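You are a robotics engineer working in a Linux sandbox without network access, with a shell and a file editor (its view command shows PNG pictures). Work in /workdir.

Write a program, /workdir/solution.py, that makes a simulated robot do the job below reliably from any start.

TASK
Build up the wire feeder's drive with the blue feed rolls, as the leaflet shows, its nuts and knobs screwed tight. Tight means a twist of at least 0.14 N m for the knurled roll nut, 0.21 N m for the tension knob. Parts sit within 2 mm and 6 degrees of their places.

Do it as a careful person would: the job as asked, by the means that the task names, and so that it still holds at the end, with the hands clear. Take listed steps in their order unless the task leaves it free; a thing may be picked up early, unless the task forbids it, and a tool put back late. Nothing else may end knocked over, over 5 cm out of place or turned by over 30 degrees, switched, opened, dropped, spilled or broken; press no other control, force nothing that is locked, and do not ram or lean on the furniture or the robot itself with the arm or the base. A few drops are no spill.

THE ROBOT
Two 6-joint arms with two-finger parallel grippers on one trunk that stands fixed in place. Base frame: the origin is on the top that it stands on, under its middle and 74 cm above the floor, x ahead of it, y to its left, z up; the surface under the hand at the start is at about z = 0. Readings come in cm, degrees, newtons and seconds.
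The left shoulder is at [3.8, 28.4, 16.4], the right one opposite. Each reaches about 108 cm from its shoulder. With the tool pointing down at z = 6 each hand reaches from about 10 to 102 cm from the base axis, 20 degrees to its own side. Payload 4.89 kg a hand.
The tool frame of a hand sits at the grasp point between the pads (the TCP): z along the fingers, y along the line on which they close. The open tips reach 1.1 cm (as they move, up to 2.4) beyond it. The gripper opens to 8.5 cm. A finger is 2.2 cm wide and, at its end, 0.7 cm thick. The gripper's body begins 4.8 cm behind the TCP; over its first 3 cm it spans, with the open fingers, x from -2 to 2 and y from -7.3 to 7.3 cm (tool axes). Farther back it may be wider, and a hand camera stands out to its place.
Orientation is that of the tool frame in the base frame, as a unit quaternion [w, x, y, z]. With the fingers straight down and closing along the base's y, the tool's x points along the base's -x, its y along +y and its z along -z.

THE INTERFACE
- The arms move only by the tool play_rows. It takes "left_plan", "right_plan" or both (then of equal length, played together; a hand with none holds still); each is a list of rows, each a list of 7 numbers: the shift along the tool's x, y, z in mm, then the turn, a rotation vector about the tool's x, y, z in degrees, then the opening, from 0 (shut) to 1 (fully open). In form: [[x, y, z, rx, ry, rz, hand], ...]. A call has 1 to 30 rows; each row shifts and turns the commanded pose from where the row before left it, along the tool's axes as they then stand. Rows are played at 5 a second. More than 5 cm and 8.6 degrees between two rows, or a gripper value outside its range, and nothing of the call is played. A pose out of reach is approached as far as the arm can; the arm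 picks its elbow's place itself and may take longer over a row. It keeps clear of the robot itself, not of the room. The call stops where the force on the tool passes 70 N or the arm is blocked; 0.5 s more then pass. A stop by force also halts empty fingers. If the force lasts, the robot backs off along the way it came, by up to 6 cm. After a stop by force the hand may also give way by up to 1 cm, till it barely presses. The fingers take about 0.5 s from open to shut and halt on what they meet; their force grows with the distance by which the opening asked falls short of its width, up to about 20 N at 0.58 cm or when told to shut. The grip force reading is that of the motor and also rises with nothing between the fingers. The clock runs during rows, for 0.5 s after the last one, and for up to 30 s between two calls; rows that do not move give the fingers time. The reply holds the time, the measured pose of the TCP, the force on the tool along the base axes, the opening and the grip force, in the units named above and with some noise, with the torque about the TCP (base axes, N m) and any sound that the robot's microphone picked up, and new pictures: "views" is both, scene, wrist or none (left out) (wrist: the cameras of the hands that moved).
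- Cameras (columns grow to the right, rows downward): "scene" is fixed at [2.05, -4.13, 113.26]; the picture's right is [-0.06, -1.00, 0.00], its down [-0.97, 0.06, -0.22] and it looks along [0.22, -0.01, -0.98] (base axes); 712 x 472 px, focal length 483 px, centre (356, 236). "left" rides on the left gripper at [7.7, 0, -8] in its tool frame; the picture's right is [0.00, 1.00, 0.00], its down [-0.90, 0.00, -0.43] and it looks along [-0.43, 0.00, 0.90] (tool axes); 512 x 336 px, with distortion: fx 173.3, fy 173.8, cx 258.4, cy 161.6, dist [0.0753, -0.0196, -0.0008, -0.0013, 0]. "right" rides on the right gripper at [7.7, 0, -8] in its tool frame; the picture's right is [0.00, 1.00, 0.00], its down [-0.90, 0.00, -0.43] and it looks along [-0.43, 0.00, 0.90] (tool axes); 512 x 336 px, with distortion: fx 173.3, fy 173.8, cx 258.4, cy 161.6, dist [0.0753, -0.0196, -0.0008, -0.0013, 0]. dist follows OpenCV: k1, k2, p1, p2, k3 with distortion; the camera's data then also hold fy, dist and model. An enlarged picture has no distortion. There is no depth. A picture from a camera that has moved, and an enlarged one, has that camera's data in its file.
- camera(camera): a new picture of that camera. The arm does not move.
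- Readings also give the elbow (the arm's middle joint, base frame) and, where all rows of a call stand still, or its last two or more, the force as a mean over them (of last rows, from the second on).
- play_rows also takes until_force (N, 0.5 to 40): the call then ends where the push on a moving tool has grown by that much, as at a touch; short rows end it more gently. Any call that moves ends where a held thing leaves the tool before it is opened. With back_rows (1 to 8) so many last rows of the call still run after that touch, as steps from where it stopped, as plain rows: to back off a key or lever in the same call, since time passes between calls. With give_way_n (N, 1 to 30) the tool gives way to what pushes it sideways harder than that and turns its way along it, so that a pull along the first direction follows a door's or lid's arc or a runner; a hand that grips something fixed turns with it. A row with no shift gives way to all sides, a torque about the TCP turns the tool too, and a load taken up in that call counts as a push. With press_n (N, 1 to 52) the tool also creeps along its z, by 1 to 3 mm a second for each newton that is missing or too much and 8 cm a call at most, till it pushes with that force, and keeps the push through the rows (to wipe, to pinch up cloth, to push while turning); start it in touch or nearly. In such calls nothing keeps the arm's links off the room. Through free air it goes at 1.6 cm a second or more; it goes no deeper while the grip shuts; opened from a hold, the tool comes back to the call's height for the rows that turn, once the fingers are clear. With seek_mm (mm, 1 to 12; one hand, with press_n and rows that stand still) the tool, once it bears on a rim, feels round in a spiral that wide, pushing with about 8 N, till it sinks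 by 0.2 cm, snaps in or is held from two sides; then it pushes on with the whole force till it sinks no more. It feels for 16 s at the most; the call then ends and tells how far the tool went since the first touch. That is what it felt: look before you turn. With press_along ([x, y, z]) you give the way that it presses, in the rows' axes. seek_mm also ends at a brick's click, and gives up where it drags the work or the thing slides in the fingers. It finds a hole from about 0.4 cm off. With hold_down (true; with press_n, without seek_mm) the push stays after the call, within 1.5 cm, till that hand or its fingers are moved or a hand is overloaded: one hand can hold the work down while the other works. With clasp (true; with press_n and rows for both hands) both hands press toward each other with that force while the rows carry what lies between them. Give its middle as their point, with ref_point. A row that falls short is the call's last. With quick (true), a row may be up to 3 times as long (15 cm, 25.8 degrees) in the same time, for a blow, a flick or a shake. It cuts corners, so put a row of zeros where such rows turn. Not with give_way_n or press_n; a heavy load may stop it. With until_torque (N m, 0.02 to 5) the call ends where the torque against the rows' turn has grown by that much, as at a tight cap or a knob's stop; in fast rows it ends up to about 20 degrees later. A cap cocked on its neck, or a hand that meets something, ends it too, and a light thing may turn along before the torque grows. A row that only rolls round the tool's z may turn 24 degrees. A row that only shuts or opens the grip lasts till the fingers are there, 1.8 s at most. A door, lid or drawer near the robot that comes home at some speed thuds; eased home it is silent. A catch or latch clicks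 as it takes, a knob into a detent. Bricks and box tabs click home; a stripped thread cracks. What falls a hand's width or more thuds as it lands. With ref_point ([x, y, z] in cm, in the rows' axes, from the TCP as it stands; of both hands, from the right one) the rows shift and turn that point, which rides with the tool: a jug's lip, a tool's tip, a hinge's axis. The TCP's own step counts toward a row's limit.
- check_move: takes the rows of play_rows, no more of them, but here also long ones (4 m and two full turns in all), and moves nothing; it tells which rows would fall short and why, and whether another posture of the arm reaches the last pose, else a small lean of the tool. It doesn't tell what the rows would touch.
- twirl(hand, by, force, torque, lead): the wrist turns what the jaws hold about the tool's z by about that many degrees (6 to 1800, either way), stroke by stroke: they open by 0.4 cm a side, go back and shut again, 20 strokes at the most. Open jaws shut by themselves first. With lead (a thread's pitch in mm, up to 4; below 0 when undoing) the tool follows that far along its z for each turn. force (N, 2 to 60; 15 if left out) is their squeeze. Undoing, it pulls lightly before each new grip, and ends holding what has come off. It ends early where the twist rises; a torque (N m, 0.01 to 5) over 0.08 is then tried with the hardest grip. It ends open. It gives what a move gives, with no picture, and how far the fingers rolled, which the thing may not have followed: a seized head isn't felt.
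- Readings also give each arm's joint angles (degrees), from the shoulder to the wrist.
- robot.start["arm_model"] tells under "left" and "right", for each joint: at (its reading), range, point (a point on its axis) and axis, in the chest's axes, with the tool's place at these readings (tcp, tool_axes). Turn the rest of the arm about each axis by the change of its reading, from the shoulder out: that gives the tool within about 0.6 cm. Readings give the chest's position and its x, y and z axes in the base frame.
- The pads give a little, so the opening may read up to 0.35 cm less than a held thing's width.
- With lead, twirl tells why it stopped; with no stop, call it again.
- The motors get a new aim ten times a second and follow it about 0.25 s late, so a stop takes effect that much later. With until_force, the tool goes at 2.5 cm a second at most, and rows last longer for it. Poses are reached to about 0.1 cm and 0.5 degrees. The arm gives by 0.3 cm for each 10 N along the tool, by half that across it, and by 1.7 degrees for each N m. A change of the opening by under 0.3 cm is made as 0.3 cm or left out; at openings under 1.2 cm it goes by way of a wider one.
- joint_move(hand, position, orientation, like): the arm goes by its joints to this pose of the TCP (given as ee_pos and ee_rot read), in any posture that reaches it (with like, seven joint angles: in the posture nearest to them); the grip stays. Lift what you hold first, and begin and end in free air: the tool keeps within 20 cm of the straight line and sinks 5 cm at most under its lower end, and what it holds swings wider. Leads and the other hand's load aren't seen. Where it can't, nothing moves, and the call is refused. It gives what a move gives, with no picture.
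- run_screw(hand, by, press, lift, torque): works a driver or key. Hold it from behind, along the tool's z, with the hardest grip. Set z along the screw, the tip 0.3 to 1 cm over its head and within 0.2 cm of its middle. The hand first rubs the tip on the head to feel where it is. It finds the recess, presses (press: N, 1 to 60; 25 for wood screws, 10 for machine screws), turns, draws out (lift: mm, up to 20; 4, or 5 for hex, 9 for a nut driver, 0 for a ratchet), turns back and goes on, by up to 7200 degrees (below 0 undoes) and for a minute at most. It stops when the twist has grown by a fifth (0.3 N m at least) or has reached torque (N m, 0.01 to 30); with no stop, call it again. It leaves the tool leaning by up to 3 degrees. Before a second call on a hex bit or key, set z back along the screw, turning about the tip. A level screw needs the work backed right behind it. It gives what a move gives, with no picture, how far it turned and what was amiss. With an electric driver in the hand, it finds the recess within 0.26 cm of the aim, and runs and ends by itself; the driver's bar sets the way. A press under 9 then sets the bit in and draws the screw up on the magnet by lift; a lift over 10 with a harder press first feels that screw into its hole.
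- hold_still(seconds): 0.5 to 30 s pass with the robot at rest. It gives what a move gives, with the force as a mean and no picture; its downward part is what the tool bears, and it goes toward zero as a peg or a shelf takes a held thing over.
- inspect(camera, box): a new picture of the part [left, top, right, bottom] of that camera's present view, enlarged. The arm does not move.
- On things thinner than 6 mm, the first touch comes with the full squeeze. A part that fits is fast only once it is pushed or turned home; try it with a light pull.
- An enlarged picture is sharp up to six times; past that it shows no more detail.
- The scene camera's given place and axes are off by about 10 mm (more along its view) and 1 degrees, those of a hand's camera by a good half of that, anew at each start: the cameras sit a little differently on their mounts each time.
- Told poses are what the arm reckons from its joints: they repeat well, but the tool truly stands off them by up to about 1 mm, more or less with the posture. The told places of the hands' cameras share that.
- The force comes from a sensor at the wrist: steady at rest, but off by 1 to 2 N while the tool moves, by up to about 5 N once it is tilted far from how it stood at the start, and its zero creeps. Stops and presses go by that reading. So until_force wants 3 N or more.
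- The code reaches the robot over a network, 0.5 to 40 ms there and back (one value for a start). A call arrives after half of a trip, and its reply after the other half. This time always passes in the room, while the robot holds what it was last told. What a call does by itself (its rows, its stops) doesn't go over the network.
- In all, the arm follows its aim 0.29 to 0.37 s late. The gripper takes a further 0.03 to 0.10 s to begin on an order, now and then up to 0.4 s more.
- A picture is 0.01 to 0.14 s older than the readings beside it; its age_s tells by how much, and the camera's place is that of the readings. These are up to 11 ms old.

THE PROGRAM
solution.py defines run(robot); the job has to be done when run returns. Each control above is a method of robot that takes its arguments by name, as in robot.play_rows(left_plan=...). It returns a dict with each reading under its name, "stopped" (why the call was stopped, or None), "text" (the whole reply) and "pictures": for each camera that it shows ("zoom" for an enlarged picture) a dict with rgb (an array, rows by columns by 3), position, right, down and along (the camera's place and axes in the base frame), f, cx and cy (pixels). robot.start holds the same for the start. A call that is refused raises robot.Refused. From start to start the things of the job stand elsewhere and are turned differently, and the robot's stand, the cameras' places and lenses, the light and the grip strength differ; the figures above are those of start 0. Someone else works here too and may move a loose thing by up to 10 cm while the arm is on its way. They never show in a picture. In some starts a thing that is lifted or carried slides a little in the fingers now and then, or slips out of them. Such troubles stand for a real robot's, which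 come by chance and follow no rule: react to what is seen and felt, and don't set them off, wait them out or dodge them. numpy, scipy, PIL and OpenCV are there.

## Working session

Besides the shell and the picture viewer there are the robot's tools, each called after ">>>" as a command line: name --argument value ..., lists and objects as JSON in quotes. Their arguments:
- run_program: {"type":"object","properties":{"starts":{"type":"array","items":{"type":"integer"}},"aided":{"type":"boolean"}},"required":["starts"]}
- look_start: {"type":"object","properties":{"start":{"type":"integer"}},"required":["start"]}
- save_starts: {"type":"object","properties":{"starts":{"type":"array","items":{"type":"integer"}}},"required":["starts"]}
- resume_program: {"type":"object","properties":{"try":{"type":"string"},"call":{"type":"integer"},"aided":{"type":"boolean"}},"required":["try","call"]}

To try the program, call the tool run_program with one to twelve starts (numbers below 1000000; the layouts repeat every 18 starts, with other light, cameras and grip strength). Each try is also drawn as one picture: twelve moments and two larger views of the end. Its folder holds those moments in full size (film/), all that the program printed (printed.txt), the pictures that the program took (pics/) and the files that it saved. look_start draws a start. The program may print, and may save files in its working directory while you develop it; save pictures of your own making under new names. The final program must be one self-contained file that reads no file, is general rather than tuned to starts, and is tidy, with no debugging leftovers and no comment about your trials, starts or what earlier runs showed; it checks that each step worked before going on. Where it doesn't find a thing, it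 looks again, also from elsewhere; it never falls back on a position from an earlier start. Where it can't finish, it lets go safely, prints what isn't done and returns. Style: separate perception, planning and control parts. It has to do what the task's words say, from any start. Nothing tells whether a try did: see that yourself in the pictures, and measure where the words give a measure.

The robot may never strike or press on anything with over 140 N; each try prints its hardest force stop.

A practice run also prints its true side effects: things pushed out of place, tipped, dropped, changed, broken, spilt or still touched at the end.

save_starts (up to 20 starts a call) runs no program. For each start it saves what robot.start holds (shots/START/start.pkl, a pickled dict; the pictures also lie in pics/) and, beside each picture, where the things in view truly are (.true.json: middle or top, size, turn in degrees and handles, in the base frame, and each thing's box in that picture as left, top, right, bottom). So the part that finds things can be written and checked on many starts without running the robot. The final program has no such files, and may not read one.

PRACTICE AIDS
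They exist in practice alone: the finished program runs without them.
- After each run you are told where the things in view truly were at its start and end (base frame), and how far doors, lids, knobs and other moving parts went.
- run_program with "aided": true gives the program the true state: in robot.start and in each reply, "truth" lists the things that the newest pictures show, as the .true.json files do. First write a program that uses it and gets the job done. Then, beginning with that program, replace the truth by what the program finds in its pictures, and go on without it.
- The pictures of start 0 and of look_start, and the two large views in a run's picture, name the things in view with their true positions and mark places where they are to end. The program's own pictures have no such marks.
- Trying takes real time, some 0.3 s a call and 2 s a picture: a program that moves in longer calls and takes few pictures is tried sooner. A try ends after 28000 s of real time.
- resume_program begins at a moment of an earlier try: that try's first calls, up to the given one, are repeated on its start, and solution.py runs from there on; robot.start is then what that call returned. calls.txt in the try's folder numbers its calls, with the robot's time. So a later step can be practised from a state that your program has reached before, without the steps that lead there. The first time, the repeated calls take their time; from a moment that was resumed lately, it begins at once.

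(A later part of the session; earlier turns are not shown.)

>>> run_program --starts '[312,313,314,315,316,317]' --aided false

```text
start 312: the program ran to its end; ended at 1271 s after 932 calls; force stops 0; side effects: none; picture: runs/047_start312/film.png
truly, at the start (base frame, cm): drive pinion middle [15.9, -14.8, 1.2], turned -44.0 degrees; brass wire guide middle [24.5, -23.7, 2.0], turned -157.0 degrees; carrier gear middle [10.3, -6.2, 1.3], turned 138.0 degrees; blue feed roll middle [35.4, 34.9, 0.7], turned -77.0 degrees; pressure arm middle [33.6, 9.5, 1.5], turned 107.0 degrees; carrier gear middle [35.6, -45.4, 1.3], turned 125.0 degrees; blue feed roll middle [7.2, -24.9, 0.7], turned -153.0 degrees; pressure arm middle [52.7, -47.9, 1.5], turned 77.0 degrees; knurled roll nut middle [44.8, 24.1, 0.9], turned -59.0 degrees; tension knob middle [14.9, 4.9, 1.3], turned 129.0 degrees; knurled roll nut middle [16.8, -20.8, 0.9], turned 5.0 degrees; tension knob middle [25.1, -30.2, 1.3], turned -160.0 degrees; feeder leaflet middle [57.9, -4.3, 13.3], turned -88.0 degrees; red feed roll middle [33.5, 17.5, 0.7], turned -90.0 degrees; red feed roll middle [33.5, -37.5, 0.7], turned -90.0 degrees
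truly, at the end (base frame, cm): drive pinion middle [26.5, -10.0, 6.2], turned -29.0 degrees; brass wire guide middle [31.0, -9.9, 7.0], turned -90.0 degrees; carrier gear middle [29.0, -13.4, 6.3], turned 144.0 degrees; blue feed roll middle [29.0, -13.4, 6.9], turned -83.0 degrees; pressure arm middle [33.7, -6.6, 6.5], turned -90.0 degrees; carrier gear middle [29.0, -6.6, 6.3], turned 123.0 degrees; blue feed roll middle [29.0, -6.6, 6.9], turned -157.0 degrees; pressure arm middle [33.8, -13.4, 6.5], turned -90.0 degrees; knurled roll nut middle [29.0, -13.4, 8.6], turned -41.0 degrees; tension knob middle [35.5, -4.4, 9.2], turned 145.0 degrees; knurled roll nut middle [29.0, -6.6, 8.6], turned 26.0 degrees; tension knob middle [35.5, -15.6, 9.2], turned -164.0 degrees; red feed roll middle [33.5, 17.5, 0.7], turned -90.0 degrees
The knurled roll nut took 0.22 N m.
The knurled roll nut took 0.22 N m.
Another try at the pressure arm: it has slid in the fingers.
The tension knob took 0.32 N m.
The tension knob took 0.29 N m.
The drive is built up, with its nuts and knobs tight.

start 313: the program ran to its end; ended at 1208 s after 870 calls; force stops 0; side effects: none; picture: runs/047_start313/film.png
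truly, at the start (base frame, cm): drive pinion middle [6.4, 9.9, 1.2], turned -139.0 degrees; brass wire guide middle [22.2, 24.5, 2.0], turned -96.0 degrees; carrier gear middle [11.1, -2.6, 1.3], turned -35.0 degrees; blue feed roll middle [40.0, 25.2, 0.7], turned 4.0 degrees; pressure arm middle [37.6, 5.3, 1.5], turned -134.0 degrees; carrier gear middle [36.8, -12.1, 1.3], turned -90.0 degrees; blue feed roll middle [34.2, -30.7, 0.7], turned 167.0 degrees; pressure arm middle [6.5, -15.6, 1.5], turned 83.0 degrees; knurled roll nut middle [2.7, 22.2, 0.9], turned 42.0 degrees; tension knob middle [36.0, 43.1, 1.3], turned 143.0 degrees; knurled roll nut middle [20.1, -12.4, 0.9], turned -114.0 degrees; tension knob middle [13.1, -22.4, 1.3], turned -88.0 degrees; feeder leaflet middle [54.6, -1.2, 13.3], turned -88.0 degrees; red feed roll middle [28.5, 32.5, 0.7], turned -90.0 degrees; red feed roll middle [28.5, -22.5, 0.7], turned -90.0 degrees
truly, at the end (base frame, cm): drive pinion middle [21.5, 5.0, 6.2], turned -150.0 degrees; brass wire guide middle [26.0, 5.0, 7.0], turned -90.0 degrees; carrier gear middle [24.0, 1.6, 6.3], turned -49.0 degrees; blue feed roll middle [24.0, 8.4, 6.9], turned 15.0 degrees; pressure arm middle [28.8, 8.4, 6.5], turned -90.0 degrees; carrier gear middle [24.0, 8.4, 6.3], turned -100.0 degrees; blue feed roll middle [24.1, 1.6, 6.9], turned 169.0 degrees; pressure arm middle [28.8, 1.6, 6.5], turned -91.0 degrees; knurled roll nut middle [24.0, 1.6, 8.6], turned 55.0 degrees; tension knob middle [30.5, 10.6, 9.2], turned 158.0 degrees; knurled roll nut middle [24.0, 8.4, 8.6], turned -91.0 degrees; tension knob middle [30.5, -0.6, 9.2], turned -34.0 degrees; red feed roll middle [28.5, 32.5, 0.7], turned -90.0 degrees
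The knurled roll nut took 0.21 N m.
The knurled roll nut took 0.22 N m.
The tension knob took 0.31 N m.
The tension knob took 0.30 N m.
The drive is built up, with its nuts and knobs tight.

start 314: the program ran to its end; ended at 1270 s after 911 calls; force stops 0; side effects: none; picture: runs/047_start314/film.png
truly, at the start (base frame, cm): brass wire guide middle [30.0, 15.7, 2.0], turned 169.0 degrees; carrier gear middle [39.9, 2.7, 1.3], turned 34.0 degrees; blue feed roll middle [17.1, 24.1, 0.7], turned -79.0 degrees; pressure arm middle [38.7, 14.2, 1.5], turned -116.0 degrees; carrier gear middle [31.0, -40.6, 1.3], turned -176.0 degrees; blue feed roll middle [9.4, -4.3, 0.7], turned -57.0 degrees; pressure arm middle [35.8, -20.7, 1.5], turned 115.0 degrees; knurled roll nut middle [33.5, 35.5, 0.9], turned -51.0 degrees; tension knob middle [34.6, 46.8, 1.3], turned -130.0 degrees; knurled roll nut middle [20.4, -16.4, 0.9], turned 148.0 degrees; tension knob middle [20.7, -23.1, 1.3], turned 33.0 degrees; feeder leaflet middle [55.7, 1.5, 13.3], turned -93.0 degrees; red feed roll middle [28.5, 27.5, 0.7], turned -90.0 degrees
truly, at the end (base frame, cm): drive pinion middle [21.5, 0.0, 6.2], turned -149.0 degrees; brass wire guide middle [26.0, 0.0, 7.0], turned 89.0 degrees; carrier gear middle [24.0, 3.4, 6.3], turned 34.0 degrees; blue feed roll middle [24.1, 3.4, 6.9], turned -82.0 degrees; pressure arm middle [28.8, 3.4, 6.5], turned -90.0 degrees; carrier gear middle [24.0, -3.4, 6.3], turned -170.0 degrees; blue feed roll middle [24.1, -3.4, 6.9], turned -59.0 degrees; pressure arm middle [28.8, -3.4, 6.5], turned -90.0 degrees; knurled roll nut middle [24.0, -3.4, 8.6], turned -31.0 degrees; tension knob middle [30.5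, 5.6, 9.2], turned -149.0 degrees; knurled roll nut middle [24.0, 3.4, 8.6], turned -179.0 degrees; tension knob middle [30.5, -5.6, 9.2], turned 23.0 degrees; red feed roll middle [28.5, 27.5, 0.7], turned -90.0 degrees
The knurled roll nut took 0.21 N m.
The knurled roll nut took 0.22 N m.
The tension knob took 0.33 N m.
The tension knob took 0.30 N m.
The drive is built up, with its nuts and knobs tight.

start 315: the program ran to its end; ended at 1309 s after 954 calls; force stops 0; side effects: none; picture: runs/047_start315/film.png
truly, at the start (base frame, cm): drive pinion middle [22.9, 33.5, 1.2], turned -175.0 degrees; brass wire guide middle [22.1, -35.8, 2.0], turned -10.0 degrees; pressure arm middle [28.9, 18.8, 1.5], turned -115.0 degrees; carrier gear middle [38.7, 14.7, 1.3], turned 32.0 degrees; blue feed roll middle [18.8, -29.8, 0.7], turned -98.0 degrees; knurled roll nut middle [17.3, 22.7, 0.9], turned 38.0 degrees; tension knob middle [38.6, 0.2, 1.3], turned -90.0 degrees; knurled roll nut middle [39.5, -27.8, 0.9], turned 30.0 degrees; tension knob middle [55.6, -24.3, 1.3], turned -41.0 degrees; feeder leaflet middle [56.0, 11.7, 13.3], turned -92.0 degrees; red feed roll middle [28.5, 27.5, 0.7], turned -90.0 degrees; red feed roll middle [28.5, -27.5, 0.7], turned -90.0 degrees
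truly, at the end (base frame, cm): drive pinion middle [21.5, 0.0, 6.2], turned -149.0 degrees; brass wire guide middle [26.0, 0.0, 7.0], turned -90.0 degrees; carrier gear middle [24.0, -3.4, 6.3], turned 159.0 degrees; blue feed roll middle [24.1, 3.4, 6.9], turned 97.0 degrees; pressure arm middle [28.8, 3.3, 6.5], turned -90.0 degrees; carrier gear middle [24.0, 3.4, 6.3], turned 34.0 degrees; blue feed roll middle [24.1, -3.4, 6.9], turned -101.0 degrees; pressure arm middle [28.8, -3.4, 6.5], turned -90.0 degrees; knurled roll nut middle [24.0, 3.4, 8.6], turned 54.0 degrees; tension knob middle [30.5, 5.6, 9.2], turned -68.0 degrees; knurled roll nut middle [24.0, -3.4, 8.6], turned 94.0 degrees; tension knob middle [30.5, -5.6, 9.2], turned -17.0 degrees; red feed roll middle [28.5, -27.5, 0.7], turned -90.0 degrees
Another try at the carrier gear: it is no longer where it was.
The knurled roll nut took 0.21 N m.
The knurled roll nut took 0.20 N m.
The tension knob took 0.33 N m.
The tension knob took 0.33 N m.
The drive is built up, with its nuts and knobs tight.

start 316: the program ran to its end; ended at 1237 s after 946 calls; force stops 0; side effects: none; picture: runs/047_start316/film.png
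truly, at the start (base frame, cm): drive pinion middle [16.6, 12.6, 1.2], turned 158.0 degrees; brass wire guide middle [46.8, 16.2, 2.0], turned -91.0 degrees; carrier gear middle [42.9, 52.1, 1.3], turned 95.0 degrees; blue feed roll middle [21.7, 29.4, 0.7], turned 36.0 degrees; pressure arm middle [38.9, 30.8, 1.5], turned 171.0 degrees; carrier gear middle [20.0, -3.6, 1.3], turned -113.0 degrees; blue feed roll middle [20.8, -33.6, 0.7], turned -160.0 degrees; pressure arm middle [24.4, -21.3, 1.5], turned -25.0 degrees; knurled roll nut middle [20.3, 18.7, 0.9], turned 102.0 degrees; tension knob middle [40.9, 39.3, 1.3], turned 54.0 degrees; knurled roll nut middle [30.7, -4.2, 0.9], turned -59.0 degrees; tension knob middle [50.1, -19.0, 1.3], turned 20.0 degrees; feeder leaflet middle [62.6, 14.2, 13.3], turned -90.0 degrees; red feed roll middle [33.5, -17.5, 0.7], turned -90.0 degrees; red feed roll middle [33.5, 37.5, 0.7], turned -90.0 degrees
truly, at the end (base frame, cm): drive pinion middle [26.6, 10.0, 6.2], turned 149.0 degrees; brass wire guide middle [31.0, 10.0, 7.0], turned -90.0 degrees; carrier gear middle [29.0, 6.6, 6.3], turned 101.0 degrees; blue feed roll middle [29.1, 13.4, 6.9], turned 33.0 degrees; pressure arm middle [33.8, 13.4, 6.5], turned -90.0 degrees; carrier gear middle [29.0, 13.4, 6.3], turned -115.0 degrees; blue feed roll middle [28.9, 6.6, 6.9], turned -158.0 degrees; pressure arm middle [33.8, 6.5, 6.5], turned -89.0 degrees; knurled roll nut middle [29.0, 13.4, 8.6], turned -125.0 degrees; tension knob middle [35.5, 15.6, 9.2], turned 47.0 degrees; knurled roll nut middle [29.0, 6.6, 8.6], turned -42.0 degrees; tension knob middle [35.5, 4.4, 9.2], turned 39.0 degrees; red feed roll middle [33.5, 37.5, 0.7], turned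 -90.0 degrees; feeder leaflet middle [62.6, 14.2, 13.3], turned -90.0 degrees
Another try at the carrier gear: it left the fingers.
The knurled roll nut took 0.21 N m.
The knurled roll nut took 0.22 N m.
Another try at the pressure arm: it left the fingers.
Another try at the pressure arm: it has slid in the fingers.
The tension knob took 0.33 N m.
The tension knob took 0.30 N m.
The drive is built up, with its nuts and knobs tight.

start 317: the program ran to its end; ended at 1419 s after 1034 calls; force stops 0; side effects: none; picture: runs/047_start317/film.png
truly, at the start (base frame, cm): drive pinion middle [46.4, 17.9, 1.2], turned 146.0 degrees; brass wire guide middle [16.2, -31.5, 2.0], turned 80.0 degrees; carrier gear middle [13.0, -7.6, 1.3], turned -148.0 degrees; blue feed roll middle [43.1, -3.0, 0.7], turned -43.0 degrees; pressure arm middle [59.0, 21.0, 1.5], turned 154.0 degrees; carrier gear middle [18.1, -39.6, 1.3], turned -46.0 degrees; blue feed roll middle [43.4, -24.9, 0.7], turned 65.0 degrees; pressure arm middle [35.0, -28.8, 1.5], turned 122.0 degrees; knurled roll nut middle [46.0, 31.2, 0.9], turned 32.0 degrees; tension knob middle [16.7, 15.8, 1.3], turned 144.0 degrees; knurled roll nut middle [25.7, -29.3, 0.9], turned -151.0 degrees; tension knob middle [42.6, -43.1, 1.3], turned -131.0 degrees; feeder leaflet middle [59.4, -10.9, 13.3], turned -89.0 degrees; red feed roll middle [33.5, -37.5, 0.7], turned -90.0 degrees; red feed roll middle [33.5, 17.5, 0.7], turned -90.0 degrees
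truly, at the end (base frame, cm): drive pinion middle [26.6, -10.0, 6.2], turned 149.0 degrees; brass wire guide middle [31.0, -10.0, 7.0], turned 90.0 degrees; carrier gear middle [29.0, -6.6, 6.3], turned -145.0 degrees; blue feed roll middle [29.0, -6.7, 6.9], turned -82.0 degrees; pressure arm middle [33.8, -13.4, 6.5], turned -90.0 degrees; carrier gear middle [29.0, -13.4, 6.3], turned -49.0 degrees; blue feed roll middle [29.0, -13.4, 6.9], turned 67.0 degrees; pressure arm middle [33.7, -6.6, 6.5], turned -90.0 degrees; knurled roll nut middle [29.0, -13.4, 8.6], turned 54.0 degrees; tension knob middle [35.5, -4.4, 9.2], turned 142.0 degrees; knurled roll nut middle [29.0, -6.6, 8.6], turned -130.0 degrees; tension knob middle [35.5, -15.6, 9.2], turned -89.0 degrees; red feed roll middle [33.5, -37.5, 0.7], turned -90.0 degrees; feeder leaflet middle [59.4, -10.9, 13.3], turned -89.0 degrees
Another try at the carrier gear: it left the fingers.
Another try at the carrier gear: it has slid in the fingers.
Another try at the carrier gear: it is no longer where it was.
Another try at the brass wire guide: it has slid in the fingers.
Another try at the blue feed roll: it has slid in the fingers.
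The knurled roll nut took 0.20 N m.
The knurled roll nut took 0.20 N m.
The tension knob took 0.39 N m.
The tension knob took 0.30 N m.
The drive is built up, with its nuts and knobs tight.
```

View /workdir/runs/047_start317/film.png

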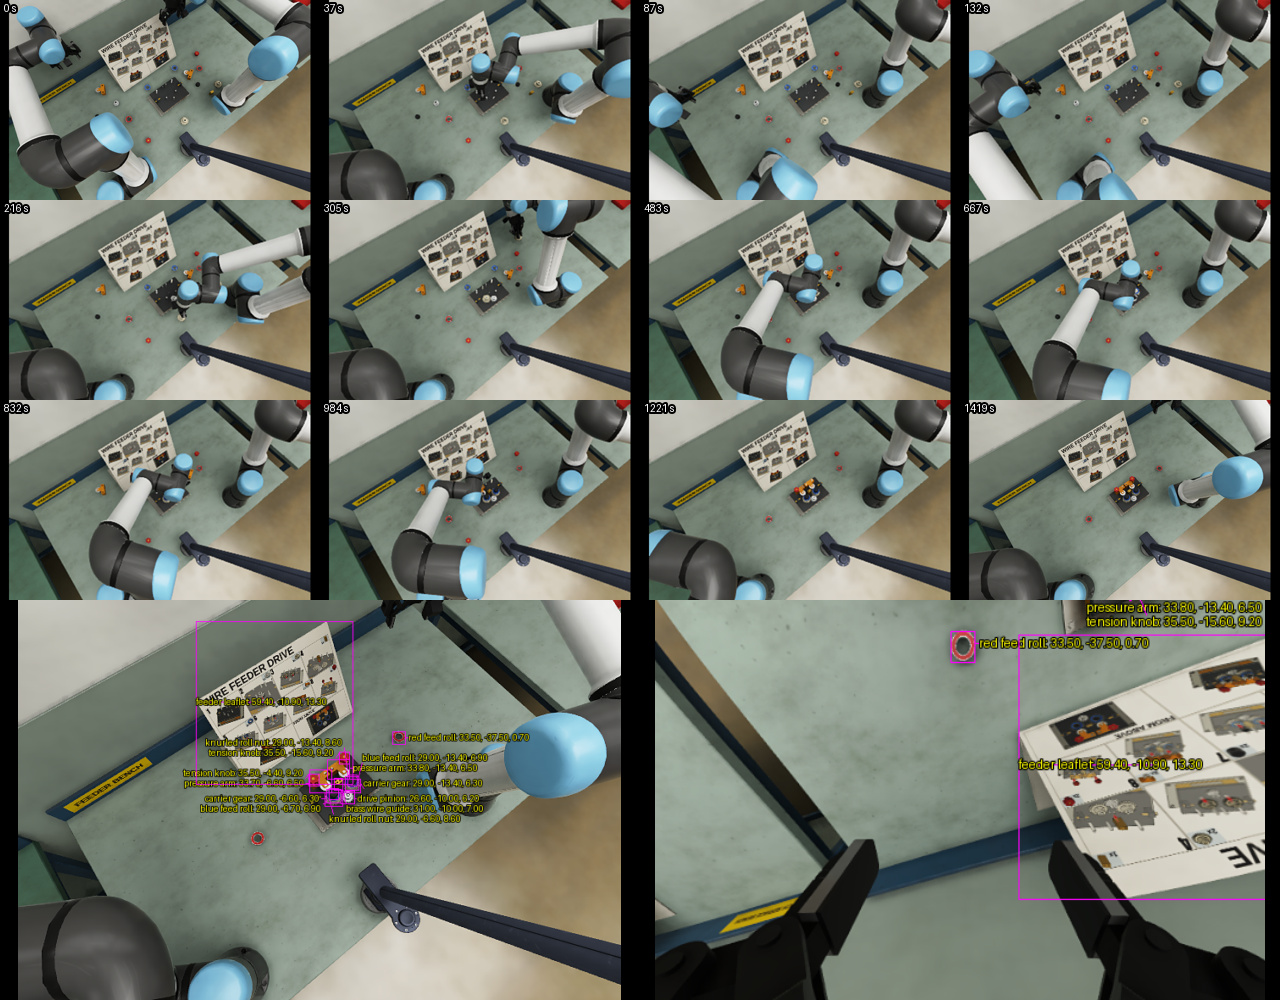

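```bash
cd /workdir; cat runs/046_start*/printed.txt runs/047_start*/printed.txt | grep "Another try" | sed 's/.*: //' | sort | uniq -c; cat runs/046_start*/printed.txt runs/047_start*/printed.txt | grep took | sort | uniq -c; cat runs/046_start*/printed.txt runs/047_start*/printed.txt | grep -vE "took|Another try" | sort | uniq -c; for d in runs/046_start* runs/047_start*; do cmp -s $d/solution.py solution.py || echo "differs $d"; done
```

```text
     11 it has slid in the fingers.
     10 it is no longer where it was.
     10 it left the fingers.
      2 no way to take it.
      9 The knurled roll nut took 0.20 N m.
     13 The knurled roll nut took 0.21 N m.
     11 The knurled roll nut took 0.22 N m.
      3 The knurled roll nut took 0.23 N m.
      5 The tension knob took 0.29 N m.
      6 The tension knob took 0.30 N m.
      5 The tension knob took 0.31 N m.
      3 The tension knob took 0.32 N m.
      9 The tension knob took 0.33 N m.
      4 The tension knob took 0.34 N m.
      2 The tension knob took 0.37 N m.
      1 The tension knob took 0.39 N m.
      1 The tension knob took 0.41 N m.
     18 The drive is built up, with its nuts and knobs tight.
```

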